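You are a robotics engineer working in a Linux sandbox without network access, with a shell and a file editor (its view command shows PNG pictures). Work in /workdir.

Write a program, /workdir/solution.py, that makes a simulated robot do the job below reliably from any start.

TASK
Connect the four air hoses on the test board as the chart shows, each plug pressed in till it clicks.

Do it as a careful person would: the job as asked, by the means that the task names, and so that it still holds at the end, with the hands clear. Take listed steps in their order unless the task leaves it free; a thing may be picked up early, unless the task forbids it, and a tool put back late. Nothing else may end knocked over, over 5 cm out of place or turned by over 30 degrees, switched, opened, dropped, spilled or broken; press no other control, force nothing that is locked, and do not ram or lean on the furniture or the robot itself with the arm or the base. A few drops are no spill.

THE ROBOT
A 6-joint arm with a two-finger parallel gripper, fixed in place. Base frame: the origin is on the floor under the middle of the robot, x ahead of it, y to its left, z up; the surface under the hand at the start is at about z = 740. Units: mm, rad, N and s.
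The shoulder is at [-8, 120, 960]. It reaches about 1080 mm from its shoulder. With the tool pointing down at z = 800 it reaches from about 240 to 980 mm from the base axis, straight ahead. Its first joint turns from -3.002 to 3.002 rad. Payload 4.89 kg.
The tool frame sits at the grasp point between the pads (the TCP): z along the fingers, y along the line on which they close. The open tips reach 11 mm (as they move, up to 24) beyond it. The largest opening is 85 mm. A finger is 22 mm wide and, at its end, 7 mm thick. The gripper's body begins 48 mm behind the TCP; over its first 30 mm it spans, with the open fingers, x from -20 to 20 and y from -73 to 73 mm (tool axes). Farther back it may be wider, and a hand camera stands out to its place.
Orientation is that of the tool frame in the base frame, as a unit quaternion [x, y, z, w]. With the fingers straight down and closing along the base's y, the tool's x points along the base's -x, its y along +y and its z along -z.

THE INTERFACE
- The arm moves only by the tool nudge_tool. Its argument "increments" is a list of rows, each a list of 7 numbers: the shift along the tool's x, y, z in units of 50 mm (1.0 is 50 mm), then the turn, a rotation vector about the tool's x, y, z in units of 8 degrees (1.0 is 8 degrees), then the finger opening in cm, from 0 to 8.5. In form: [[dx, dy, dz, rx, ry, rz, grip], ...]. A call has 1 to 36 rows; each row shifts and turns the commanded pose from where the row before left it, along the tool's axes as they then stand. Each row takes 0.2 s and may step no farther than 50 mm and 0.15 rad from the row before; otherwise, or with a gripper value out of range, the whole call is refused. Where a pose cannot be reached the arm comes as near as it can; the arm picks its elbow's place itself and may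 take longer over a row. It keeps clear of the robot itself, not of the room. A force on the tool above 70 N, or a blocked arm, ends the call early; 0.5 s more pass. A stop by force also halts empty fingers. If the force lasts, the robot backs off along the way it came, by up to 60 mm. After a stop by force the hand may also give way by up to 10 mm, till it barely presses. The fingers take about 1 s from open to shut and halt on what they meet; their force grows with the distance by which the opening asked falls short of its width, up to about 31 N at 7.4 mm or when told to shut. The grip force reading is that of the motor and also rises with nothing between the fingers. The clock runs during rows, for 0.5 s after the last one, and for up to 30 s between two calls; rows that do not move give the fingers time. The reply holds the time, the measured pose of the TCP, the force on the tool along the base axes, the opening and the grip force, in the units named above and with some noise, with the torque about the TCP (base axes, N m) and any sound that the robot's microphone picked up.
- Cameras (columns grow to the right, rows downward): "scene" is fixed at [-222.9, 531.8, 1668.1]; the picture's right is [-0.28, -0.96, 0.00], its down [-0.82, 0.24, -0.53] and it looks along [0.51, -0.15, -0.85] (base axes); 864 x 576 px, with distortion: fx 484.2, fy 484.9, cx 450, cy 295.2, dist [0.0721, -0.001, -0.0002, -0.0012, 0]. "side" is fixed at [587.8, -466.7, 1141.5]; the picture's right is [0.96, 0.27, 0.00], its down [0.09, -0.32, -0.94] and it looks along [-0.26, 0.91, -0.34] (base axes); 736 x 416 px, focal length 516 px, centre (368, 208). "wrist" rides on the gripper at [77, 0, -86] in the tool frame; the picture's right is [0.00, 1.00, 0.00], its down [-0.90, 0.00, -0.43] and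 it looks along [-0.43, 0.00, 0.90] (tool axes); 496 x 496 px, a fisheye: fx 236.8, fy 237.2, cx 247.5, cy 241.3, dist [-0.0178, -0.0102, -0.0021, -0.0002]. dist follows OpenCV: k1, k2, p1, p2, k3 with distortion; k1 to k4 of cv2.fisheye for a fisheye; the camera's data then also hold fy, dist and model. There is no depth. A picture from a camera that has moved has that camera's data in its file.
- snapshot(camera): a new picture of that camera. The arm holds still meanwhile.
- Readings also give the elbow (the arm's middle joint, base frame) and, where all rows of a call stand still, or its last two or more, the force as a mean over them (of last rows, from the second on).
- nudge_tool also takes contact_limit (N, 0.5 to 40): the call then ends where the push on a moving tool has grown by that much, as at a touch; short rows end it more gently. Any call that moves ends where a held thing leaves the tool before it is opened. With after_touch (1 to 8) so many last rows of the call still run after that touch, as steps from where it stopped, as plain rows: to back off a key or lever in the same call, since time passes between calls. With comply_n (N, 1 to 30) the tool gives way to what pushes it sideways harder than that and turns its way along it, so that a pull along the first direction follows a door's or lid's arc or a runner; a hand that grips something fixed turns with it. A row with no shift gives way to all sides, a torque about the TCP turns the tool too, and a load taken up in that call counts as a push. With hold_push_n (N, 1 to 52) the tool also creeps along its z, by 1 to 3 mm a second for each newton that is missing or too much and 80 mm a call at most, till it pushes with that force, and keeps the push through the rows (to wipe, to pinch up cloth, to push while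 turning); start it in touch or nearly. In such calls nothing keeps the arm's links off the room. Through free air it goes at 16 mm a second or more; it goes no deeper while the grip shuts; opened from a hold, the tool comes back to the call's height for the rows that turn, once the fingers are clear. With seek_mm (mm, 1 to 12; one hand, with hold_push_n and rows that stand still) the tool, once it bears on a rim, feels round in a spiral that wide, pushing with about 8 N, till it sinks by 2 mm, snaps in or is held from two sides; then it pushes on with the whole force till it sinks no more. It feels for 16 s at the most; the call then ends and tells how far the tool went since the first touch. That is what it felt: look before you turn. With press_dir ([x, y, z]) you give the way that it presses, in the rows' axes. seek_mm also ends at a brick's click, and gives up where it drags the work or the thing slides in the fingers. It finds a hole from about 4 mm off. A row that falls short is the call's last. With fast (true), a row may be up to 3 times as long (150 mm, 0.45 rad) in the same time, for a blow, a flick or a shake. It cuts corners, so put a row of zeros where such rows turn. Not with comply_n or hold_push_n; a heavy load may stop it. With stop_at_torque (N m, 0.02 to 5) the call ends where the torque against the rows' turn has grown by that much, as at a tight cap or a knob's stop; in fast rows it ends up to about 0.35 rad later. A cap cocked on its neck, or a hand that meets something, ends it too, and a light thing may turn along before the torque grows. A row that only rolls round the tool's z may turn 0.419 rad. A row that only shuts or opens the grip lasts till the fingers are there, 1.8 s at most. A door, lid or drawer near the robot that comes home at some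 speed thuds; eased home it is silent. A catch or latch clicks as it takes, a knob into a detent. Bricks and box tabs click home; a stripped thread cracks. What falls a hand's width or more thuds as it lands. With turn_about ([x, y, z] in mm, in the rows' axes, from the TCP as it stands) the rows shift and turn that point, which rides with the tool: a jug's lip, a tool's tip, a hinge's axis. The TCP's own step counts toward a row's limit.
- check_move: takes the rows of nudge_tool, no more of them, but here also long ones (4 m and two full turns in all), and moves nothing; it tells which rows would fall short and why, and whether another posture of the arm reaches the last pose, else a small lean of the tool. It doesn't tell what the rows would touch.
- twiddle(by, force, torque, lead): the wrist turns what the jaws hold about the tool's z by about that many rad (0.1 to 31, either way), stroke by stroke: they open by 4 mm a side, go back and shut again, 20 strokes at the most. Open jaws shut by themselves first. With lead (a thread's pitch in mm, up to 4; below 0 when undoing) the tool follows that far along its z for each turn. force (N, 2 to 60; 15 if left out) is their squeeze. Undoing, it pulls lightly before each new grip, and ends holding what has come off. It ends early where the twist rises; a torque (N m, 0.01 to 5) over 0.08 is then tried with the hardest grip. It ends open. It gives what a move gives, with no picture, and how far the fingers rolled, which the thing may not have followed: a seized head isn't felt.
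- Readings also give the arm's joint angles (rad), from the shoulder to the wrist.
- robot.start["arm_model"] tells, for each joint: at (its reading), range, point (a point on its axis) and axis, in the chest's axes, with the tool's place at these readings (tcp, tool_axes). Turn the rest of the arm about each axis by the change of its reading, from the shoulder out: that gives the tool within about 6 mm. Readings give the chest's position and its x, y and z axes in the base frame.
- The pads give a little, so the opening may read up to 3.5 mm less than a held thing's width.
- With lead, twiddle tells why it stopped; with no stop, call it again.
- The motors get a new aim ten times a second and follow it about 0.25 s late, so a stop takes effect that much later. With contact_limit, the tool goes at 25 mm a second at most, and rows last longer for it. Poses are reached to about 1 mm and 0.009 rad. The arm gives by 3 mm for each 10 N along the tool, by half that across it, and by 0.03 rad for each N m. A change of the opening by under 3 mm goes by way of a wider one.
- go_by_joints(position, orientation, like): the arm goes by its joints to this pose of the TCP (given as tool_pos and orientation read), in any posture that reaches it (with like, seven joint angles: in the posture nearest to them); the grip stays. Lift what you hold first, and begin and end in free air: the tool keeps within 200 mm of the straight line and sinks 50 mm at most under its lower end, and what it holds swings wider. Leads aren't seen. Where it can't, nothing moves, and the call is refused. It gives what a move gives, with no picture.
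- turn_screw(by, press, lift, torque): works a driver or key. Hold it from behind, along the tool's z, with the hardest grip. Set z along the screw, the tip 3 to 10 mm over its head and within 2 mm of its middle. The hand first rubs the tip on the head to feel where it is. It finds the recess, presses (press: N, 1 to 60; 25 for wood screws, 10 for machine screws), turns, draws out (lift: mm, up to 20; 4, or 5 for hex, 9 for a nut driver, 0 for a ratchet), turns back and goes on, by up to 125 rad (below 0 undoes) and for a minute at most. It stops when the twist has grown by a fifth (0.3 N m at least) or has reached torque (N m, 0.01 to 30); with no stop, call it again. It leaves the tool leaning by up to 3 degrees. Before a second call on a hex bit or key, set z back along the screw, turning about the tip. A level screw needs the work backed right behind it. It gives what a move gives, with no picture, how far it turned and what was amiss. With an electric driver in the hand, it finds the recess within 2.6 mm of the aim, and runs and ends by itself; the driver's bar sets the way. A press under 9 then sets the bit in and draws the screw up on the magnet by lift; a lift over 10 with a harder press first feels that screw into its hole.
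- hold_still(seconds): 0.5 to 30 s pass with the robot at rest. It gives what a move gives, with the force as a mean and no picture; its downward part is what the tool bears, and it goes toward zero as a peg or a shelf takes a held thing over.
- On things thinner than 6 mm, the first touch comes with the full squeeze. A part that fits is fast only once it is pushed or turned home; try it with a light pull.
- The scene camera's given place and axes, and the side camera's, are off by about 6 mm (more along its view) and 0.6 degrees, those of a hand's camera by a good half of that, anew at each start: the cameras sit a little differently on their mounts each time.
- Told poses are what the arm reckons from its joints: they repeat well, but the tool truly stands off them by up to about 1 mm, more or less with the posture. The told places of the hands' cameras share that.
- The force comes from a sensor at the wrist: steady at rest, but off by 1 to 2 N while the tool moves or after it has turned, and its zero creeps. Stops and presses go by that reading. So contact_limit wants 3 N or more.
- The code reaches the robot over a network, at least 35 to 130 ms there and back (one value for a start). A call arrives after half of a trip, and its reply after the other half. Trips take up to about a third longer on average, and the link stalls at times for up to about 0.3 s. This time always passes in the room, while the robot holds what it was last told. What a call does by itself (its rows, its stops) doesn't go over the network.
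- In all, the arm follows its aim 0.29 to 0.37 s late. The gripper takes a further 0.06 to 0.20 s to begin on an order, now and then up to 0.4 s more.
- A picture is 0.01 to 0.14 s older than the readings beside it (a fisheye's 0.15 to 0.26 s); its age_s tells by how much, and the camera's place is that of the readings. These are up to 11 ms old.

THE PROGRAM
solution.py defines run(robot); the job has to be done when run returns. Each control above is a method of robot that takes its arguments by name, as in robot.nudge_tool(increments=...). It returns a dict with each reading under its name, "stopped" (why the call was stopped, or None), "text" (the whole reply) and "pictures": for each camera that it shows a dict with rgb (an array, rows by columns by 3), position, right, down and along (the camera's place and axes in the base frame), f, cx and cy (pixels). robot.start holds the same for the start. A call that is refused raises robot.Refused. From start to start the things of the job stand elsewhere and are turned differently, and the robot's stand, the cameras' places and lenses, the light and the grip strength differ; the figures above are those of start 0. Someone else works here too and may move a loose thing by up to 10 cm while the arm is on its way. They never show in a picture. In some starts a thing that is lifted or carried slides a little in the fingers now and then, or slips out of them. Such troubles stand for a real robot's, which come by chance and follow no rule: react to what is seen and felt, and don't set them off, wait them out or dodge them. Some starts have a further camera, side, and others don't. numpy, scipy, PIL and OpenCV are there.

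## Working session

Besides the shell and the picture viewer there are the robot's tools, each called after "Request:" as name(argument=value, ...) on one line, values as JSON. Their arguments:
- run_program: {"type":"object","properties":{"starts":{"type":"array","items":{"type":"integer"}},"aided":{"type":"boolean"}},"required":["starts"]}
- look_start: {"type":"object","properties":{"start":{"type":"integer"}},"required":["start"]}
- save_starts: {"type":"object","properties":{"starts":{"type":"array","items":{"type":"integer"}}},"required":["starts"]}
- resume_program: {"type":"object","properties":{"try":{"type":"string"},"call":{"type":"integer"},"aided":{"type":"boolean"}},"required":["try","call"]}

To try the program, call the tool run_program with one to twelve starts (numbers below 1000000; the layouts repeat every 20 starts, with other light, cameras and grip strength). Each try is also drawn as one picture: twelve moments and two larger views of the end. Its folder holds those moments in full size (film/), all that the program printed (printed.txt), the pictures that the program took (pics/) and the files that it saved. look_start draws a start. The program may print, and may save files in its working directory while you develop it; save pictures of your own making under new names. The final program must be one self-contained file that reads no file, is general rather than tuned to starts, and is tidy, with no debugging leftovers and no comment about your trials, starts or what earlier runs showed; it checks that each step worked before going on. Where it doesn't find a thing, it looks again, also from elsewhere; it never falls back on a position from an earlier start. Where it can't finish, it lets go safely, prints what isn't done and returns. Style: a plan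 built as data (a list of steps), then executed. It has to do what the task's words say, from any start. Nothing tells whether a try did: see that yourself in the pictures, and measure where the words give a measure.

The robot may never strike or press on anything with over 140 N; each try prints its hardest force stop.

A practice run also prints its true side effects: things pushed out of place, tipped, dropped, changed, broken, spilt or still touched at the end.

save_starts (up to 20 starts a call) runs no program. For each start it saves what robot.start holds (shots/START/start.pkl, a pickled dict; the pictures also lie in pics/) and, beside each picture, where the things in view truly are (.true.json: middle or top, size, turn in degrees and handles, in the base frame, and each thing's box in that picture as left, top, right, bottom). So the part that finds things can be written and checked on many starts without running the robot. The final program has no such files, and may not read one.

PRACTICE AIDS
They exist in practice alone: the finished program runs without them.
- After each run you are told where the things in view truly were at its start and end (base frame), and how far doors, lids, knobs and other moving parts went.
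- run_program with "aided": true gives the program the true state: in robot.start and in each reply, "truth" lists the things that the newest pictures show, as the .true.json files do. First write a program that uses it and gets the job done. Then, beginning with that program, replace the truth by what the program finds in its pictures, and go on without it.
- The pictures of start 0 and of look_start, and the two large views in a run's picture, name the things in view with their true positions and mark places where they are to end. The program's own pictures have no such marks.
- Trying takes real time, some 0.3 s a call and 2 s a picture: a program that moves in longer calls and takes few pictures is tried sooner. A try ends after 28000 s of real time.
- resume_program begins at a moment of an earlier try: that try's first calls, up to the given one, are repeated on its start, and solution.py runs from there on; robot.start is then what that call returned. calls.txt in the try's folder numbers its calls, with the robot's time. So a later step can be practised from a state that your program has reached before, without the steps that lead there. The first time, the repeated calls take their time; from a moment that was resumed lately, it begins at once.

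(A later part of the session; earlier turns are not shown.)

View /workdir/v/m.png

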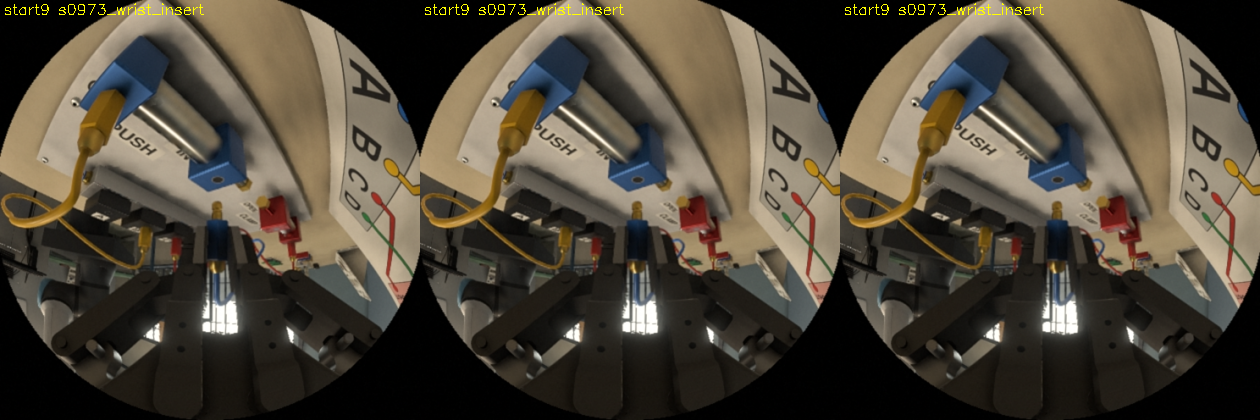

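```bash
cd /workdir && ls && wc -l src/*.py dev/*.py && cat build.sh && cat src/01_base.py src/02_arm.py
```

```text
build.sh
dev
pics
runs
shots
solution.py
src
start0
v
   155 src/01_base.py
   177 src/02_arm.py
   131 src/03_board.py
    57 src/04_chart.py
   108 src/05_room.py
   245 src/06_plugs.py
   237 src/07_planner.py
   158 src/08_eyes.py
   372 src/09_job.py
    55 dev/base0.py
    28 dev/cam0.py
    30 dev/e1.py
    31 dev/e2.py
    44 dev/e3.py
    34 dev/e4.py
    31 dev/e5.py
    47 dev/e6.py
   108 dev/e7.py
    24 dev/e8.py
    47 dev/lib.py
    90 dev/log.py
     9 dev/m1.py
     9 dev/m2.py
    52 dev/m3.py
    24 dev/m4.py
    29 dev/m5.py
    41 dev/m6.py
    19 dev/m7.py
    10 dev/m8.py
    27 dev/m9.py
    13 dev/mont.py
    16 dev/pm.py
    11 dev/seat.py
  1730 dev/sol_013.py
    25 dev/sum.py
     6 dev/t1.py
     9 dev/t10.py
     7 dev/t11.py
     3 dev/t2.py
    10 dev/t3.py
    21 dev/t4.py
    23 dev/t5.py
    12 dev/t6.py
    10 dev/t7.py
    13 dev/t8.py
    18 dev/t9.py
    16 dev/th.py
    14 dev/top.py
    22 dev/tp.py
  4408 total
#!/bin/sh
cd /workdir
if [ "$1" = final ]; then cat src/0*.py > solution.py; else cat src/0*.py dev/log.py $1 > solution.py; fi
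python3 -c "import ast;ast.parse(open('/workdir/solution.py').read())" && wc -l solution.py
"""Connects the four air hoses of the test board as its chart shows.

Units are mm, rad and N; positions are in the robot's base frame unless a name says otherwise.
The board frame has u along the valve row (A to D), v toward the cylinders and z up from the bench.
"""
import itertools
from collections import namedtuple
from contextlib import suppress

import cv2
import numpy as np
from scipy import ndimage
from scipy.optimize import least_squares
from scipy.spatial import cKDTree
from scipy.spatial.transform import Rotation

UP = np.array([0.0, 0.0, 1.0])
BENCH_Z = 740.0

Pose = namedtuple("Pose", "p R")


class Trouble(Exception):
    """A step did not work out. The weight tells how much that speaks against trying the same again."""

    def __init__(self, message, weight=1.0):
        super().__init__(message)
        self.weight = weight


# ---------------------------------------------------------------- geometry

def unit(v):
    v = np.asarray(v, float)
    return v / (np.linalg.norm(v, axis=-1, keepdims=True) + 1e-12)


def length(v):
    return np.linalg.norm(v, axis=-1)


def turn(rotvec):
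    return Rotation.from_rotvec(rotvec).as_matrix()


def heading(angle):
    return np.array([np.cos(angle), np.sin(angle), 0.0])


def bearing(v):
    return float(np.arctan2(v[1], v[0]))


def angle_between(a, b):
    return float(np.arccos(np.clip(unit(a) @ unit(b), -1, 1)))


def across(v, axis):
    """The part of v that is square to the unit vector axis."""
    return v - axis * (v @ axis)


def frame(z, x):
    """Axes with the given z and with x as near to the given one as can be."""
    z = unit(z)
    x = unit(across(np.asarray(x, float), z))
    return np.column_stack([x, np.cross(z, x), z])


def shifted(pose, by):
    return Pose(pose.p + by, pose.R)


def peak_offset(a, b, c):
    """Where the parabola through three evenly spaced values peaks, from the middle one."""
    bend = a - 2 * b + c
    return 0.5 * (a - c) / bend if bend < 0 else 0.0


def ramp(x, low, high):
    return np.clip((x - low) / (high - low), 0, 1)


def smallest_turn(a, b):
    """The angle between two sets of axes."""
    return float(Rotation.from_matrix(a.T @ b).magnitude())


# ---------------------------------------------------------------- cameras

def told_pose(picture):
    axes = np.column_stack([picture["right"], picture["down"], picture["along"]])
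    return Pose(np.array(picture["position"], float), Rotation.from_matrix(axes).as_matrix())


class View:
    """A picture with its camera; mount corrects the camera's told place and axes."""

    def __init__(self, picture, told=None, mount=np.zeros(6)):
        self.rgb = np.ascontiguousarray(picture["rgb"])
        self.told = told or told_pose(picture)
        self.focal = np.array([picture["f"], picture.get("fy", picture["f"])], float)
        self.centre = np.array([picture["cx"], picture["cy"]], float)
        self.dist = np.array(picture.get("dist", np.zeros(5)), float)
        self.fisheye = picture.get("model") == "fisheye"
        self.remount(mount)

    def remount(self, mount):
        self.p = self.told.p + self.told.R @ mount[:3]
        self.R = self.told.R @ turn(mount[3:])

    def lens(self, angle):
        """How far from the picture's centre, in focal lengths, a fisheye shows this angle."""
        s, k = angle * angle, self.dist
        return angle * (1 + s * (k[0] + s * (k[1] + s * (k[2] + s * k[3]))))

    def project(self, points, field=1.2):
        """Pixel of each point; points outside the lens's field land far off the picture."""
        q = (np.asarray(points, float) - self.p) @ self.R
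        x, y, z = q[..., 0], q[..., 1], q[..., 2]
        r, k = np.hypot(x, y) + 1e-9, self.dist
        angle = np.arctan2(r, z)
        if self.fisheye:
            xy = q[..., :2] * (self.lens(angle) / r)[..., None]
        else:
            x, y = x / np.maximum(z, 1e-6), y / np.maximum(z, 1e-6)
            s = np.minimum(x * x + y * y, 9.0)
            gain = 1 + s * (k[0] + s * (k[1] + s * k[4]))
            xy = np.stack([x * gain + 2 * k[2] * x * y + k[3] * (s + 2 * x * x),
                           y * gain + k[2] * (s + 2 * y * y) + 2 * k[3] * x * y], -1)
        return np.where((angle < field)[..., None], xy * self.focal + self.centre, -1000.0)

    def sample(self, points, image=None, smooth=cv2.INTER_LINEAR):
        """The picture, or a map of the same size, at a grid of points."""
        pixel = self.project(points).astype(np.float32)
        return cv2.remap(self.rgb if image is None else image, pixel[..., 0], pixel[..., 1], smooth)


class HandView(View):
    """A picture of the wrist's fisheye, with the pose and the opening of the hand that took it."""

    def __init__(self, picture, tool_at, opening, camera, mount):
        axes = told_pose(picture).R
        self.tool, self.opening = Pose(tool_at, axes @ camera.R.T), opening
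        super().__init__(picture, Pose(tool_at + self.tool.R @ camera.p, axes), mount)

    def rays(self):
        """The direction in which each pixel looks."""
        height, width = self.rgb.shape[:2]
        xy = (np.stack(np.meshgrid(np.arange(width), np.arange(height)), -1) - self.centre) / self.focal
        angles = np.linspace(0, 1.6, 800)
        angle = np.interp(length(xy), self.lens(angles), angles)[..., None]
        return (np.concatenate([unit(xy) * np.sin(angle), np.cos(angle)], -1) @ self.R.T).astype(np.float32)


# ---------------------------------------------------------------- the arm

class Kinematics:
    """Joint angles and link places for tool poses, in the elbow-up posture of the start."""

    def __init__(self, start):
        model = start["arm_model"]
        point = np.array(model["point"]) + np.array(start["chest position"])
        tcp = np.array(model["tcp"]) + np.array(start["chest position"])
        side, tool_z = unit(model["axis"][1]), np.array(model["tool_axes"][2])
        self.base = point[0]
        self.tool_length = (tcp - point[5]) @ tool_z
        wrist = tcp - self.tool_length * tool_z
        self.upper_arm = length(across(point[3] - point[1], side))
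        self.forearm = length(across(point[4] - point[3], side))
        self.wrist_link = length(across(wrist - point[4], side))
        self.shoulder_side, self.elbow_side, self.wrist_side = (
            (p - self.base) @ side for p in (point[1], point[3], wrist))
        self.limits = np.array(model["range"])[[0, 1, 3, 4, 5, 6]]

    def solve(self, p, R):
        """For N poses: joint angles (N, 6; NaN out of reach) and the places of the joints."""
        x, z = R[:, :, 0], R[:, :, 2]
        wrist = p - self.tool_length * z
        d = wrist - self.base
        with np.errstate(invalid="ignore"):
            swing = np.arctan2(d[:, 1], d[:, 0]) - np.arcsin(self.wrist_side / length(d[:, :2]))
            ahead = np.stack([np.cos(swing), np.sin(swing), 0 * swing], -1)
            side = np.cross(UP, ahead)
            pitch = np.arctan2(-np.sum(z * ahead, -1), -z[:, 2])
            link = np.cos(pitch)[:, None] * ahead - np.sin(pitch)[:, None] * UP
            knuckle = wrist - self.wrist_link * link
            out, up = np.sum((knuckle - self.base) * ahead, -1), knuckle[:, 2] - self.base[2]
            a, b = self.upper_arm, self.forearm
            bend = np.arccos((out ** 2 + up ** 2 - a * a - b * b) / (2 * a * b))
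            lean = np.arctan2(out, up) - np.arctan2(b * np.sin(bend), a + b * np.cos(bend))
            tip = np.arccos(np.sum(z * side, -1))
            roll = np.arctan2(-np.sum(x * np.cross(z, link), -1), -np.sum(x * link, -1))
        elbow = self.base + a * (np.sin(lean)[:, None] * ahead + np.cos(lean)[:, None] * UP)
        joints = np.stack([swing, lean, bend, lean + bend - pitch, tip, roll], -1)
        return joints, dict(wrist=wrist, knuckle=knuckle, elbow=elbow, side=side)

    @staticmethod
    def axes(joints):
        """The tool's axes at these joint angles."""
        swing, lean, bend, nod, tip, roll = joints
        ahead = heading(swing)
        side, pitch = np.cross(UP, ahead), lean + bend - nod
        link = np.cos(pitch) * ahead - np.sin(pitch) * UP
        z = np.cos(tip) * side - np.sin(tip) * (np.sin(pitch) * ahead + np.cos(pitch) * UP)
        return frame(z, -link * np.cos(roll) - np.cross(z, link) * np.sin(roll))

    def between(self, a, b, step=45.0, swivel=0.14):
        """Poses from a to b: the TCP goes straight and the wrist turns the way its joints allow."""
        ends, _ = self.solve(np.array([a.p, b.p]), np.array([a.R, b.R]))
        if np.isnan(ends).any():
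            raise Trouble("a pose is out of reach")
        blend = [self.axes(q) for q in np.linspace(ends[0], ends[1], 9)]
        angle = 8 * max(smallest_turn(r, s) for r, s in zip(blend, blend[1:]))
        count = max(1, int(np.ceil(max(length(b.p - a.p) / step, angle / swivel))))
        return [Pose(a.p + t * (b.p - a.p), self.axes(ends[0] + t * (ends[1] - ends[0])))
                for t in np.arange(1, count + 1) / count]


class Arm:
    """Moves the tool through poses, and keeps track of the pose that it was last told."""

    MAX_ROWS = 36

    def __init__(self, robot):
        self.robot = robot
        self.kin = Kinematics(robot.start)
        self.reply = robot.start
        self.grip = min(self.opening, 85.0)
        self.aim = self.pose
        camera = told_pose(robot.start["pictures"]["wrist"])
        self.camera = Pose((camera.p - self.aim.p) @ self.aim.R, self.aim.R.T @ camera.R)
        self.mount = np.zeros(6)
        self.sensor_offset = np.zeros(3)
        self.sounds = []

    @property
    def pose(self):
        return Pose(np.array(self.reply["tool_pos"], float), Rotation.from_quat(self.reply["orientation"]).as_matrix())

    @property
    def force(self):
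        return np.array(self.reply.get("mean force", self.reply["contact_force"]), float)

    @property
    def load(self):
        """The force on the tool without the sensor's offset, which turns with the tool."""
        return self.force - self.pose.R @ self.sensor_offset

    def tare(self):
        self.sensor_offset = self.force @ self.pose.R

    def times_heard(self, sound):
        return sum(sound in heard for heard in self.sounds)

    @property
    def opening(self):
        return float(self.reply["opening"])

    def give(self, force):
        """How far the arm gives way to a force on the tool."""
        along = self.aim.R[:, 2]
        return 0.15 * (force + along * (force @ along))

    def take(self, reply):
        self.reply = reply
        self.sounds.append(str(reply.get("heard")))

    def rows(self, start, poses):
        rows = []
        for a, b in zip([start] + poses, poses):
            spin = Rotation.from_matrix(a.R.T @ b.R).as_rotvec()
            rows.append([float(v) for v in (*(a.R.T @ (b.p - a.p) / 50), *(spin / np.radians(8)), self.grip / 10)])
        return rows

    def route(self, start, waypoints, step=45.0, swivel=0.14):
        return [pose for a, b in zip([start] + waypoints, waypoints)
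                for pose in self.kin.between(a, b, step, swivel)]

    def can_reach(self, *waypoints):
        """Whether the robot expects to pass through these poses without falling short."""
        try:
            poses = self.route(self.aim, list(waypoints), step=400, swivel=0.7)
            return not self.robot.check_move(increments=self.rows(self.aim, poses)).get("would fall short")
        except (Trouble, self.robot.Refused):
            return False

    def follow(self, poses, **options):
        """Goes through the poses, one row each. Tells whether the last one was reached."""
        for i in range(0, len(poses), self.MAX_ROWS):
            part = poses[i:i + self.MAX_ROWS]
            try:
                self.take(self.robot.nudge_tool(increments=self.rows(self.aim, part), **options))
            except self.robot.Refused as refusal:
                raise Trouble(f"a move was refused: {refusal}") from refusal
            self.aim = part[-1]
            if self.reply["stopped"] or length(self.pose.p - self.aim.p) > 14:
                self.aim = self.pose
                return False
        return True

    def move(self, *waypoints, step=45.0, swivel=0.14, rest=0, **options):
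        poses = self.route(self.aim, list(waypoints), step, swivel)
        return self.follow(poses + poses[-1:] * rest, **options)

    def settle(self, goal, tolerance=0.35):
        """In free air: corrects the pose until the reading agrees with the goal."""
        for _ in range(4):
            self.aim = self.pose
            if length(goal.p - self.aim.p) < tolerance and smallest_turn(goal.R, self.aim.R) < 0.012:
                break
            self.move(goal, rest=1)

        self.grip = opening
        self.follow([self.aim])

    def wait(self, seconds=0.5):
        self.take(self.robot.hold_still(seconds=seconds))

    def picture(self):
        """A wrist picture; the arm has to be at rest."""
        reply = self.robot.snapshot(camera="wrist")
        self.sounds.append(str(reply.get("heard")))
        return HandView(reply["pictures"]["wrist"], self.pose.p, self.opening, self.camera, self.mount)

    def gaze(self, target, distance, facing, lean=0.0):
        """A tool pose that shows the target clear of the fingers; the tool leans toward facing."""
        R = frame(np.sin(lean) * facing - np.cos(lean) * UP, -facing)
        return Pose(target - distance * unit(R[:, 2] - 0.1 * R[:, 0]) - R @ self.camera.p, R)
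```

```bash
cd /workdir && cat src/09_job.py
```

```text
# ---------------------------------------------------------------- handling plugs

LOW_CARRY, HIGH_CARRY = (180, 230, 280, 130), (250, 210, 290, 170)
PLUG_GRIP = (12.5, 17.6)
RIM_HEIGHT, HOVER_HEIGHT = 12.2, 34.0
TUG_FORCE, SNAG_FORCE, FEEL_FORCE, PRESS_FORCE = 4.0, 5.5, 7.0, 17.5
# Where the tip of a held plug may be, ahead of and beside the place at which it is expected.
TIP_GUESSES = [(0, 0), (-3, 0), (3, 0), (-6, 0), (-9, 0), (6, 0), (0, 2.5), (0, -2.5)]


class Hand:
    """Takes plugs, carries them, presses them into ports and lays them down."""

    def __init__(self, arm, eyes):
        self.arm, self.eyes, self.room, self.planner = arm, eyes, eyes.room, eyes.planner
        self.colour = self.held = None
        self.facings = {}

    def check_grip(self):
        if self.arm.opening < PLUG_GRIP[0]:
            raise Trouble(f"the {self.colour} plug has slipped out of the fingers", 0.4)

    def lower(self, goal):
        """Goes down to the goal or till something is in the way. Tells how far short it stays."""
        for _ in range(4):
            before = self.arm.pose.p
            if self.arm.move(goal, rest=1, contact_limit=8) or length(self.arm.pose.p - before) < 1.5:
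                break
        return length(self.arm.pose.p - goal.p)

    def close_on(self, colour, pose, held):
        """Goes the last bit to a grasp and shuts the fingers on the plug."""
        arm, opening = self.arm, self.arm.grip
        arm.tare()
        if self.lower(pose) > 3.2:
            raise Trouble(f"the fingers met something beside the {colour} plug")
        short = (pose.p - arm.pose.p) @ arm.pose.R * [1, 0, 1]
        arm.set_grip(0)
        if not PLUG_GRIP[0] < arm.opening < PLUG_GRIP[1]:
            arm.set_grip(opening)
            raise Trouble(f"the fingers did not close on the {colour} plug alone")
        self.colour, self.held = colour, Plug(held.centre + short, held.nose)

    def take(self, colour, plug, grasp):
        """Takes a loose plug, following it if it shifts as the hand comes down on its hose."""
        arm, pose = self.arm, grasp.pose
        arm.grip = grasp.opening
        self.eyes.go(shifted(pose, 35 * UP))
        for _ in range(3):
            arm.settle(shifted(pose, 16 * UP))
            now = self.eyes.confirm(colour, plug)
            if length(now.centre - plug.centre) < 2.5 and angle_between(now.nose, plug.nose) < 0.13:
                break
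            swing = turn((bearing(now.nose) - bearing(plug.nose)) * UP)
            pose, plug = Pose(now.centre + swing @ (pose.p - plug.centre), swing @ pose.R), now
            if np.isinf(self.planner.costs([[pose]], grasp.opening)[0]):
                raise Trouble(f"the {colour} plug has moved", 0.7)
        self.close_on(colour, pose, grasp.held)
        self.eyes.hoses.forget(colour)
        self.eyes.phantoms.clear()
        self.carry([shifted(arm.aim, 40 * UP)])

    def carry(self, waypoints):
        """Goes slowly through the waypoints with a plug, and does not pull on a hose that has caught."""
        arm = self.arm
        poses, stalls = arm.route(arm.aim, waypoints, step=25, swivel=0.09), 0
        while stalls < 3:
            arrived = arm.follow(arm.route(arm.aim, poses[:1]) + poses[1:] + 2 * poses[-1:], contact_limit=TUG_FORCE)
            if not arrived:
                arm.wait()
            self.check_grip()
            arm.aim = arm.pose
            if length(arm.load) > SNAG_FORCE:
                break
            if arrived:
                return
            passed = np.argmin([length(pose.p - arm.aim.p) + 280 * smallest_turn(pose.R, arm.aim.R) for pose in poses])
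            poses, stalls = poses[passed:], 0 if passed else stalls + 1
        raise Trouble(f"the {self.colour} hose has caught on something", 1.5)

    def route(self, start, colour, held, port, facing, laying):
        """The waypoints that bring a held plug over its port; with laying, the hose is laid out that way first."""
        hover = shifted(seat_pose(held, self.room.board.port(port), facing), HOVER_HEIGHT * UP)
        if laying is not None:
            return self.planner.laying_route(start, port, laying, hover)
        return self.planner.route(start, hover, HIGH_CARRY if self.room.seats(colour) else LOW_CARRY)

    def press(self, seat, unloaded, limit):
        """Goes down by small steps, yielding sideways, till the plug snaps in or pushes back with the limit."""
        arm, touched, snaps = self.arm, False, self.arm.times_heard("snap")
        for _ in range(30):
            force, off = arm.force - unloaded, arm.pose.p - seat.p
            if force[2] > limit or arm.times_heard("snap") > snaps or off[2] < -7:
                break
            touched = touched or length(force) > 2.5
            aside = 0.8 * arm.give(across(force, UP)) if touched else -0.7 * across(off, UP)
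            arm.move(shifted(arm.aim, aside - (2.0 if off[2] > RIM_HEIGHT + 2.5 else 1.3) * UP), rest=3)
            self.check_grip()
        return arm.pose.p[2] - seat.p[2]

    def insert(self, port, facing):
        """Feels for the port's mouth with the plug's tip and presses the plug in till it clicks."""
        arm, place, snaps, stalls = self.arm, self.room.board.port(port), self.arm.times_heard("snap"), 0
        self.held = held_plug(self.eyes.sight(), self.colour, self.held)
        for ahead, beside in TIP_GUESSES:
            seat = seat_pose(tipped(self.held, ahead), place + beside * np.cross(UP, facing), facing)
            arm.settle(shifted(seat, (RIM_HEIGHT + 6) * UP))
            arm.wait()
            unloaded = arm.force
            if self.press(seat, unloaded, FEEL_FORCE) < RIM_HEIGHT - 3.5 and arm.times_heard("snap") == snaps:
                stalls += self.press(seat, unloaded, PRESS_FORCE) < RIM_HEIGHT - 6
            arm.move(shifted(arm.aim, arm.give(arm.force - unloaded - 3 * UP)), rest=3)
            if arm.times_heard("snap") > snaps:
                self.room.seated[port], self.facings[port] = self.colour, facing
                self.let_go(28, 35)
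                return
            arm.move(shifted(arm.aim, (seat.p[2] + RIM_HEIGHT + 6 - arm.pose.p[2]) * UP), step=4, rest=1)
            self.check_grip()
            if stalls > 2:
                break
        raise Trouble(f"the {self.colour} plug did not click into {port}")

    def unplug(self, port, height=0.0):
        """Takes hold of the plug that stands in a port, so high over its seat, and draws it out. Tells the facing."""
        arm, room, place = self.arm, self.room, self.room.board.port(port)
        held = grasp_pose(Plug(place, heading(0)), BEST_LEAN)[1]
        for _, facing in self.planner.facings(held, arm.aim, port, self.facings[port])[:6]:
            pose = seat_pose(held, place + (height + 1) * UP, facing)
            if arm.can_reach(shifted(pose, 150 * UP), pose):
                arm.grip = 30.0
                self.eyes.go(backed(pose, 40))
                arm.settle(backed(pose, 30))
                self.close_on(room.seated[port], pose, held)
                arm.move(shifted(arm.aim, (HOVER_HEIGHT - height) * UP), step=3, rest=2)
                self.check_grip()
                del room.seated[port]
                return facing
        raise Trouble(f"the fingers cannot get at the plug in {port}")

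    def let_go(self, opening, back):
        arm = self.arm
        arm.set_grip(opening)
        self.colour = self.held = None
        arm.aim = arm.pose
        arm.move(backed(arm.aim, back), shifted(backed(arm.aim, back), 70 * UP), step=20, rest=1)

    def lay_down(self):
        """Lays the held plug on a free spot, in a way that suits the next grasp."""
        arm, room, colour = self.arm, self.room, self.colour
        ends = [room.board.port(port) for port in room.seats(colour)] + [plug.centre for plug in room.loose[colour]]
        for pose, plug in self.planner.resting_places(colour, self.held, (ends + [room.board.origin])[0])[:6]:
            if arm.can_reach(shifted(pose, LOW_CARRY[0] * UP), pose):
                self.carry(self.planner.route(arm.aim, shifted(pose, 25 * UP), LOW_CARRY))
                self.lower(pose)
                room.loose[colour] = room.loose[colour][:1 - len(room.seats(colour))] + [plug]
                self.let_go(30, 0)
                return
        raise Trouble(f"there is no free place for the {colour} plug")

    def put_down(self):
        """Lets go of whatever is held, as low as the hand can get from where it is."""
        arm, colour = self.arm, self.colour
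        if arm.opening > 2:
            poses = [shifted(arm.aim, -depth * UP) for depth in np.arange(0.0, 600, 10)]
            free = np.isfinite(self.planner.costs([[pose] for pose in poses], 30)) & (self.planner.pad_gaps(poses, 30) > 12)
            arm.move(poses[max(np.argmin(free) - 1, 0)], contact_limit=TUG_FORCE)
        self.room.loose[colour] = self.room.loose[colour][:1 - len(self.room.seats(colour))] + [Plug(arm.pose.p, -UP)]
        self.let_go(30, 0)

    def get_clear(self):
        """After a trouble: frees the hand and rises."""
        arm = self.arm
        arm.aim = arm.pose
        with suppress(Trouble):
            if self.held and arm.opening > PLUG_GRIP[0]:
                self.lay_down()
        with suppress(Trouble):
            if self.held:
                self.put_down()
            arm.move(self.planner.raised(arm.aim, 130, 0), step=15, rest=1)


# ---------------------------------------------------------------- the job

Step = namedtuple("Step", "action args")
Way = namedtuple("Way", "cost grasp port facing laying")

TRIES, ROUNDS = 12, 4
PATIENCE = 3.0
LAYING_COST, WORST_COST = 3.5, 14.0
PROUD_HEIGHT = 5.5


class Job:
    """The steps of the job. Each first sees what is left of it, so that it can be repeated."""

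    def __init__(self, robot):
        self.arm = Arm(robot)
        self.eyes = Eyes(self.arm)
        self.hand = self.room = self.planner = None
        self.ports, self.order, self.proud = {}, [], {}
        self.failed_grasps, self.setbacks = [], 0.0

    def survey(self):
        """Finds the board, the chart and the hoses. Hoses go first that have a port near their side of the board."""
        self.eyes.find_board()
        self.ports = self.eyes.find_chart()
        self.eyes.find_hoses()
        self.room, self.planner, self.hand = self.eyes.room, self.eyes.planner, Hand(self.arm, self.eyes)

        def depth(colour):
            sides = [np.sign(self.room.board.local(plug.centre)[0]) for plug in self.room.loose[colour]]
            return min([-side * PORTS[port][0] for side in sides for port in self.ports[colour]] + [np.inf])

        self.order = sorted(COLOURS, key=depth)

    def remaining(self):
        """The steps that are left to do."""
        steps = [Step(self.reseat, (port,)) for port in self.proud]
        return steps + [Step(self.connect, (colour, ends)) for colour in self.order for ends in (1, 2)
                        if len(self.room.seats(colour)) < ends]

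    def approaches(self, colour, plug):
        """(cost, port, trail, laying) for where a plug may go, and how its hose then trails.

        The first plug of a hose is carried straight to its port only if the second can stay where it lies.
        """
        room, board, ports = self.room, self.room.board, self.ports[colour]
        if room.seats(colour):
            return [(0.0, port, board.port(seat) - board.port(port), None)
                    for port, seat in (ports, ports[::-1]) if port not in room.seated]
        found = [(LAYING_COST + cost, port, way, way) for cost, port, way in self.planner.layings(colour, ports, plug.centre)[:3]]
        mates = [other for other in room.loose[colour] if length(other.centre - plug.centre) > 20]
        for mate, port in itertools.product([] if self.eyes.hoses.crossed(colour) else mates[:1], ports):
            trail = across(mate.centre - board.port(port), UP)
            drag = max(length(trail) - HOSE_REACH, 0)
            if drag < 50 and length(trail) > 150:
                cost = self.planner.ease_of_taking(Plug(mate.centre - drag * unit(trail), mate.nose), self.around(mate))
                found.append((cost + drag / 25 + 0.7 * (port in VALVE_PORTS), port, trail, None))
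        return cheapest(found)[:4]

    def around(self, plug):
        return Around([other for colour in COLOURS if len(self.room.seats(colour)) < 2
                       for other in self.room.loose[colour] if length(other.centre - plug.centre) > 12])

    def grudge(self, grasp):
        """A cost for being like grasps that have failed."""
        return sum(1 + 2.5 * (smallest_turn(grasp.pose.R, pose.R) < 0.06)
                   for pose in self.failed_grasps if length(pose.p - grasp.pose.p) < 20)

    def ways(self, colour, plug, around):
        """The ways to bring this plug into a port, the best first."""
        grasps = sorted((grasp._replace(cost=grasp.cost + self.grudge(grasp))
                         for grasp in self.planner.grasps(plug, LEANS, around)), key=lambda grasp: grasp.cost)
        return cheapest(Way(cost + more, grasp, port, facing, laying)
                        for cost, port, trail, laying in self.approaches(colour, plug)
                        for more, grasp, facing in self.planner.deliveries(grasps, port, trail))

    def feasible(self, colour, way):
        """Whether the arm can get through all of a way."""
        lifted = shifted(way.grasp.pose, 40 * UP)
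        try:
            self.planner.route(self.arm.aim, lifted, TRAVEL_HEIGHTS)
            route = self.hand.route(lifted, colour, way.grasp.held, way.port, way.facing, way.laying)
        except Trouble:
            return False
        return self.arm.can_reach(shifted(lifted, 60 * UP), way.grasp.pose, *route, shifted(route[-1], -HOVER_HEIGHT * UP))

    def take(self, colour, plug, grasp):
        self.failed_grasps.append(grasp.pose)
        self.hand.take(colour, plug, grasp)
        self.room.loose[colour] = [other for other in self.room.loose[colour] if length(other.centre - plug.centre) > 20]

    def plug_in(self, colour, port, facing, laying):
        """Brings the held plug into its port, and notes where that leaves the hose's other end."""
        room, hand, foot = self.room, self.hand, self.room.foot(self.room.board.port(port))
        hand.carry(hand.route(self.arm.aim, colour, hand.held, port, facing, laying))
        if laying is not None:
            room.loose[colour] = [Plug(foot + HOSE_REACH * laying + BODY_FLAT * UP, laying)]
        hand.insert(port, facing)
        self.failed_grasps, self.setbacks = [], 0.0

    def deliver(self, colour):
        """Brings a loose plug into a port; one that cannot be taken well for that is laid elsewhere instead."""
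        def effort(plug):
            failures = sum(length(pose.p - plug.centre) < 45 for pose in self.failed_grasps)
            remote = length(plug.centre - self.arm.kin.base) / 300
            return min([way.cost for way in self.ways(colour, plug, self.around(plug))] + [WORST_COST]) + failures + remote

        plugs = self.eyes.search(colour)
        plug, around = self.eyes.examine(colour, min(plugs, key=effort) if plugs[1:] else plugs[0])
        self.arm.grip = 34.0
        for way in self.ways(colour, plug, around)[:12]:
            if way.cost < WORST_COST and self.feasible(colour, way):
                self.take(colour, plug, way.grasp)
                return self.plug_in(colour, way.port, way.facing, way.laying)
        grasps = self.planner.grasps(plug, ANY_LEANS, around)
        for grasp in sorted(grasps, key=lambda grasp: grasp.cost + self.grudge(grasp) + abs(grasp.lean))[:8]:
            if self.arm.can_reach(shifted(grasp.pose, 100 * UP), grasp.pose):
                self.take(colour, plug, grasp)
                self.hand.lay_down()
                raise Trouble(f"the {colour} plug had to be laid down for a better grasp")
        self.failed_grasps += 3 * [Pose(plug.centre, np.eye(3))]
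        raise Trouble(f"the fingers cannot get at the {colour} plug", PATIENCE)

    def start_over(self, colour):
        """Draws the seated end of a hose out again, and lays the hose out anew."""
        self.setbacks = 0.0
        self.hand.unplug(self.room.seats(colour)[0])
        here = self.arm.aim
        for _, port, laying in self.planner.layings(colour, self.ports[colour], here.p):
            for _, facing in self.planner.facings(self.hand.held, here, port, laying)[:2]:
                try:
                    self.hand.route(here, colour, self.hand.held, port, facing, laying)
                except Trouble:
                    continue
                return self.plug_in(colour, port, facing, laying)
        raise Trouble(f"there is no room to lay the {colour} hose out")

    def connect(self, colour, ends):
        """Works on a hose till so many of its ends are seated."""
        while len(self.room.seats(colour)) < ends:
            if self.setbacks >= PATIENCE and self.room.seats(colour):
                self.start_over(colour)
            else:
                self.deliver(colour)

    def reseat(self, port):
        """Presses in anew a plug that has come up from its seat."""
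        if port in self.proud:
            self.hand.insert(port, self.hand.unplug(port, self.proud.pop(port)))

    def inspect(self):
        """Looks at every plug that was pressed in."""
        for port, height in self.eyes.inspect().items():
            if np.isinf(height):
                self.room.loose[self.room.seated.pop(port)] = []
            elif height > PROUD_HEIGHT:
                self.proud[port] = height

    def withdraw(self):
        self.eyes.look(self.room.board.origin, 450, self.room.board.v)

    def execute(self, plan):
        """Does the steps in their order; a step that goes wrong is tried again."""
        for step in plan:
            self.failed_grasps, self.setbacks = [], 0.0
            for _ in range(TRIES):
                try:
                    step.action(*step.args)
                    break
                except Trouble as trouble:
                    print(f"{step.action.__name__}{list(step.args)}: {trouble}")
                    self.setbacks += trouble.weight
                    if self.hand:
                        self.hand.get_clear()


def run(robot):
    job = Job(robot)
    job.execute([Step(job.survey, ())])
    if not job.hand:
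        print("Not done: no hose is connected, as the board or its chart was not found.")
        return
    for _ in range(ROUNDS):
        if job.remaining():
            job.execute(job.remaining() + [Step(job.inspect, ())])
    job.execute([Step(job.withdraw, ())])
    open_ports = [f"{colour} to {port}" for colour in COLOURS for port in job.ports[colour]
                  if port not in job.room.seated or port in job.proud]
    print("Not done: " + ", ".join(open_ports) if open_ports else "All four hoses are connected.")
```

```bash
cd /workdir && cat src/07_planner.py
```

```text
# ---------------------------------------------------------------- choosing poses

Grasp = namedtuple("Grasp", "pose held lean opening cost")
Around = namedtuple("Around", "plugs strands", defaults=((), np.zeros((0, 3))))

TIP_OVER_PORT = 4.0
LEANS, BEST_LEAN = np.radians([40, 45, 50, 55, 60]), np.radians(50)
ANY_LEANS = np.radians([-30, -15, 0, 15, 30, 45, 60])

# A hose with one end seated draws its other plug to within this reach of the port.
HOSE_REACH = 300.0
# Held this high, a hose hangs clear of the bench, its free plug this far behind the fingers.
HANG_HEIGHT, HANG_BEHIND, HANG_OVER_BOARD = 450.0, 75.0, 110.0
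# (distance from the port, height) of the hand as it lays a hanging hose down, keeping it taut.
LAYING_ARC = [(300, HANG_HEIGHT), (300, 405), (185, 365), (85, 290), (0, 250)]


def grasp_pose(plug, lean, skew=0.0, roll=0.0, higher=0.0):
    """The tool pose that takes a plug from behind, leaning over its hose, and the plug as it is then held."""
    down = turn(roll * plug.nose) @ unit(across(-UP - 0.01, plug.nose))
    ahead = turn(skew * down) @ plug.nose
    cos, sin, tip = np.cos(lean), np.sin(lean), pad_tip(16)
    R = frame(cos * down + sin * ahead, cos * ahead - sin * down)
    nose, below = np.array([cos, 0, sin]), np.array([-sin, 0, cos])
    depth = 11 * abs(sin) + tip * cos - (BODY_FLAT - 1 - higher)
    along = 11 * cos + tip * sin + TIP_OVER_PORT - BODY_HALF if lean > 0.6 else tip * sin
    held = Plug(depth * below + along * nose, nose)
    return Pose(plug.centre - R @ held.centre, R), held


def holding(held, plug, toward):
    """The tool pose that brings a held plug into the given pose, the fingers pointing as near toward as can be."""
    R = frame(plug.nose, toward) @ frame(held.nose, UP).T
    return Pose(plug.centre - R @ held.centre, R)


def seat_pose(held, port, facing):
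    """The tool pose in which a held plug sits home in a port."""
    return holding(held, Plug(port + BODY_HALF * UP, -UP), facing)


def tipped(held, tip_shift):
    """A held plug after it has tipped between the pads, so that its tip lies farther from the camera."""
    pivot = held.centre - GRIP_BEHIND * held.nose
    nose = turn([0, -tip_shift / (NOSE_TIP + GRIP_BEHIND), 0]) @ held.nose
    return Plug(pivot + GRIP_BEHIND * nose, nose)


def backed(pose, distance):
    return shifted(pose, -distance * pose.R[:, 2])


def placed(points, poses):
    """Points of the tool frame at each of the poses."""
    return np.array([points @ pose.R.T + pose.p for pose in poses])


def laying_arc(foot, way):
    return [Pose(foot + out * way + up * UP, frame(-UP, -way)) for out, up in LAYING_ARC]


def cheapest(options):
    """The options that can be done, by rising cost; each begins with its cost."""
    return sorted((option for option in options if np.isfinite(option[0])), key=lambda option: option[0])


class Planner:
    """Judges tool poses by how clear the arm stays and how freely its joints can move."""

    def __init__(self, room, hoses, arm):
        self.room, self.hoses, self.arm, self.kin = room, hoses, arm, arm.kin

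    def margins(self, poses, opening, extra=()):
        """For each pose, the gap around the hand and the arm, and how awkward the posture is (inf: impossible)."""
        joints, at = self.kin.solve(np.array([pose.p for pose in poses]), np.array([pose.R for pose in poses]))
        spheres = hand_spheres(opening)
        hand = self.room.gap(placed(spheres[:, :3], poses), extra) - spheres[:, 3]
        forearm = at["knuckle"] + (self.kin.elbow_side - self.kin.wrist_side) * at["side"]
        links = np.stack([at["wrist"], at["knuckle"], (at["wrist"] + at["knuckle"]) / 2, forearm,
                          (forearm + at["knuckle"]) / 2, 0.75 * forearm + 0.25 * at["elbow"]], 1)
        arm = self.room.gap(np.nan_to_num(links)) - np.array([68, 68, 50, 68, 55, 55])
        spare = np.minimum(joints - self.kin.limits[:, 0], self.kin.limits[:, 1] - joints).min(1)
        spare = np.minimum.reduce([spare, np.sin(joints[:, 4]) - 0.2, joints[:, 2] - 0.3])
        out = np.sum((at["knuckle"] - self.kin.base) * np.cross(at["side"], UP), -1)
        out = out + 0.4 * np.maximum(at["knuckle"][:, 2] - self.kin.base[2] - 60, 0)
        awkward = 2 * ramp(-spare, -0.35, -0.05) + 3 * ramp(-out, -260, -170)
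        return np.minimum(hand.min(1), arm.min(1)), np.where((spare > 0.05) & (out > 165), awkward, np.inf)

    def costs(self, courses, opening, extra=()):
        """A cost for each course of poses (all of one length): infinite where it can't be done."""
        gap, awkward = self.margins(sum(courses, []), opening, extra)
        gap, awkward = gap.reshape(len(courses), -1).min(1), awkward.reshape(len(courses), -1).max(1)
        return np.where(gap > 1, 4 * ramp(-gap, -14, 0) ** 2 + awkward, np.inf)

    def pad_gaps(self, poses, opening, extra=()):
        return self.room.gap(placed(pad_points(opening), poses), extra).min(1)

    @staticmethod
    def pinches(poses, opening, strands):
        """For each pose, whether the finger tips would meet a hose on the bench as they close."""
        tips = np.array([(x, side * y, pad_tip(16)) for x in (-11, -5, 0, 5, 11) for side in (-1, 1)
                         for y in np.linspace(9, opening / 2 + 7, 5)])
        if not len(strands):
            return np.zeros(len(poses), bool)
        tips = placed(tips, poses)
        near = cKDTree(strands[:, :2]).query(tips[..., :2], k=2)[0][..., -1] < 3.5
        return np.any(near & (tips[..., 2] < strands[0, 2] + 1.5), 1)

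    def grasps(self, plug, leans, around=Around()):
        """The ways to take a plug, the best first."""
        extra = [plug_solid(other, self.room.board.origin[2]) for other in around.plugs]
        rolls = [0.0] if abs(plug.nose[2]) < 0.4 else np.arange(-5, 7) * np.pi / 6
        ways = list(itertools.product(leans, (0, -0.14, 0.14, -0.28, 0.28), rolls, (0.0, 1.5, 3.0)))
        poses, helds = zip(*(grasp_pose(plug, *way) for way in ways))
        found = []
        for opening in (34.0, 25.0, 21.0):
            costs = self.costs([[shifted(pose, rise * UP) for rise in (0, 25, 60, 110)] for pose in poses], opening, extra)
            costs += 5 * self.pinches(poses, opening, around.strands) + ((34 - opening) / 9) ** 2
            costs += ramp(-self.pad_gaps([shifted(pose, 3 * UP) for pose in poses], opening + 3, extra), -3, 0)
            pads = np.minimum.reduce([self.pad_gaps([shifted(pose, rise * UP) for pose in poses], width, extra)
                                      for width, rise in ((opening, 0), (opening, 12), (17, 0))])
            for (lean, skew, _, higher), pose, held, cost, pad in zip(ways, poses, helds, costs, pads):
                if pad > -0.3 and np.isfinite(cost) and 16 + 34 * abs(skew) < opening - 3:
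                    found.append(Grasp(pose, held, lean, opening, cost + 16 * skew ** 2 + 0.55 * higher ** 2))
        return sorted(found, key=lambda grasp: grasp.cost)

    def twists(self, start, poses):
        """A cost for how far the wrist rolls, and so twists the hose, from the start to each pose."""
        joints, _ = self.kin.solve(np.array([pose.p for pose in [start] + poses]),
                                   np.array([pose.R for pose in [start] + poses]))
        return 0.12 * np.nan_to_num(joints[1:, 5] - joints[0, 5]) ** 2

    def facings(self, held, start, port, trail):
        """(cost, direction) for the ways to stand over a port; the hose should trail away from the hand."""
        ways = [heading(angle) for angle in np.arange(36) * np.pi / 18]
        seats = [seat_pose(held, self.room.board.port(port), way) for way in ways]
        costs = self.costs([[seat, shifted(seat, 45 * UP), backed(seat, 35), shifted(backed(seat, 35), 70 * UP)]
                            for seat in seats], 28)
        costs += self.twists(start, seats) + [0.7 * angle_between(way, trail) ** 2 for way in ways]
        return cheapest(zip(costs, ways))

    def deliveries(self, grasps, port, trail):
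        """(cost, grasp, facing) for the ways to take a plug and to put it into a port, the best first."""
        found = []
        for lean in LEANS:
            for grasp in [grasp for grasp in grasps if grasp.lean == lean][:2]:
                found += [(grasp.cost + cost + 2 * abs(lean - BEST_LEAN), grasp, facing)
                          for cost, facing in self.facings(grasp.held, grasp.pose, port, trail)[:2]]
        return cheapest(found)

    def ease_of_taking(self, plug, around=Around()):
        """The cost of the best usual grasp of a plug."""
        return min([grasp.cost for grasp in self.grasps(plug, [BEST_LEAN], around)] + [np.inf])

    def raised(self, pose, height, inward):
        """The pose at least so high over the bench, and so much nearer to the robot."""
        p = np.r_[pose.p[:2], max(pose.p[2], self.room.board.origin[2] + height)]
        return Pose(p - inward * unit(across(p - self.kin.base, UP)), pose.R)

    def clearance(self, start, waypoints):
        """The least gap along a route, up to 25 mm; near its ends less is asked. Negative where it can't be done."""
        try:
            poses = self.arm.route(start, waypoints, step=25, swivel=0.1)
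        except Trouble:
            return -np.inf
        gap, awkward = self.margins(poses, self.arm.grip)
        from_start, from_end = (length(np.array([pose.p for pose in poses]) - end.p) for end in (start, poses[-1]))
        if np.isinf(awkward[from_start > 40]).any():
            return -np.inf
        return min(25.0, np.min(gap + np.where(from_start < 120, 25, 0) + np.where(from_end < 120, 0.3 * (122 - from_end), 0)))

    def route(self, start, goal, heights):
        """Waypoints to the goal, over the first of the heights at which the arm keeps well clear."""
        best = (0.0, None)
        for inward, height in itertools.product((0, 70, 150, -80), heights):
            waypoints = [self.raised(end, height, inward) for end in (start, goal)] + [goal]
            best = max(best, (self.clearance(start, waypoints), waypoints), key=lambda option: option[0])
            if best[0] >= 25 - inward / 10:
                break
        if best[1] is None:
            raise Trouble("there is no free way for the arm")
        return best[1]

    def layings(self, colour, ports, source):
        """(cost, port, direction): how to lay a hose out from a port so that its other plug can be taken well."""
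        room, board, found = self.room, self.room.board, []
        loops = [np.linspace(*map(board.port, room.seats(other)), 12) for other in COLOURS if len(room.seats(other)) == 2]
        for port, angle in itertools.product(ports, np.arange(72) * np.pi / 36):
            way, foot = heading(angle), room.foot(board.port(port))
            line = foot + np.linspace(0, HOSE_REACH + HANG_BEHIND, 16)[:, None] * way
            (u, v, _), (far_u, far_v, _) = board.local([foot + HOSE_REACH * way, line[-1]])
            if abs(u) > 245 and abs(far_u) < 480 and -100 < far_v < 170:
                cost = 4 * self.hoses.clutter(line[11:14], colour).mean() + self.hoses.clutter(line[14:], colour).mean()
                cost += 2 * (u * board.local(source)[0] < 0) + ramp(-abs(u), -275, -245) + ramp(-far_v, 75, 100)
                cost += sum(3 * ramp(-cKDTree(line[:, :2]).query(loop[:, :2])[0], -110, 0).mean() for loop in loops)
                found.append((cost + self.costs([laying_arc(foot, way)], 16)[0], port, way))
        return cheapest((cost + self.ease_of_taking(Plug(room.foot(board.port(port)) + HOSE_REACH * way + BODY_FLAT * UP, way)),
                         port, way) for cost, port, way in cheapest(found)[:8])

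    def laying_route(self, start, port, way, goal):
        """Waypoints that lift a hose till it hangs, and lay it down along the way on their course to the goal."""
        board = self.room.board
        arc = laying_arc(self.room.foot(board.port(port)), way)
        u, v, _ = board.local(start.p)
        place = Pose(board.world([np.clip(u, -380, 380), np.clip(v, -10, 60), 0]), frame(-UP, start.R[:, 0]))
        for inward in (0, 70, 150, 220):
            with suppress(Trouble):
                hang = self.raised(place, HANG_HEIGHT, inward)
                over = [hang] + self.kin.between(hang, arc[0], step=60, swivel=0.3)
                hanging = np.abs(board.local(placed(np.array([-HANG_BEHIND, 0, 0]), over))[:, 0])
                over = [shifted(pose, HANG_OVER_BOARD * ramp(-u, -300, -220) * UP) for pose, u in zip(over, hanging)]
                waypoints = over + arc[1:] + [shifted(goal, 45 * UP), goal]
                if self.clearance(start, waypoints) > 3:
                    return waypoints
        raise Trouble("there is no free way to lay the hose out")

    def resting_places(self, colour, held, source):
        """(pose, plug): where a held plug whose hose comes from the source may be laid down, the best first."""
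        room, found, nose = self.room, [], across(self.arm.aim.R @ held.nose, UP)
        ring = 38 * np.array([heading(angle) for angle in np.arange(12) * np.pi / 6])
        spots = room.board.world([(u, v, 0) for u in np.arange(-400, 401, 20) for v in np.arange(-90, 141, 15)])
        for spot, clutter in zip(spots, self.hoses.clutter(spots, colour)):
            spot[2], away = room.support(spot), across(spot - source, UP)
            if 150 < length(away) < HOSE_REACH + 30 and np.abs(room.gap(spot + ring + 4 * UP) - 4).max() < 0.6:
                cost = 3 * clutter + abs(length(away) - 280) / 80 + ramp(-room.board.local(spot)[1], 50, 110)
                for yaw in (0, 0.6, -0.6):
                    plug = Plug(spot + BODY_FLAT * UP, turn(yaw * UP) @ unit(away))
                    found.append((cost + abs(yaw) + 0.6 * angle_between(plug.nose, nose), plug))
        places = []
        for cost, plug in cheapest(found)[:30]:
            pose = holding(held, plug, -UP)
            pose = shifted(pose, max(0.5, 1 - self.pad_gaps([pose], 16)[0]) * UP)
            cost += self.costs([[pose, shifted(pose, 50 * UP)]], 34)[0] + self.ease_of_taking(plug)
            places.append((cost, pose, plug))
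        return [place[1:] for place in cheapest(places)]
```

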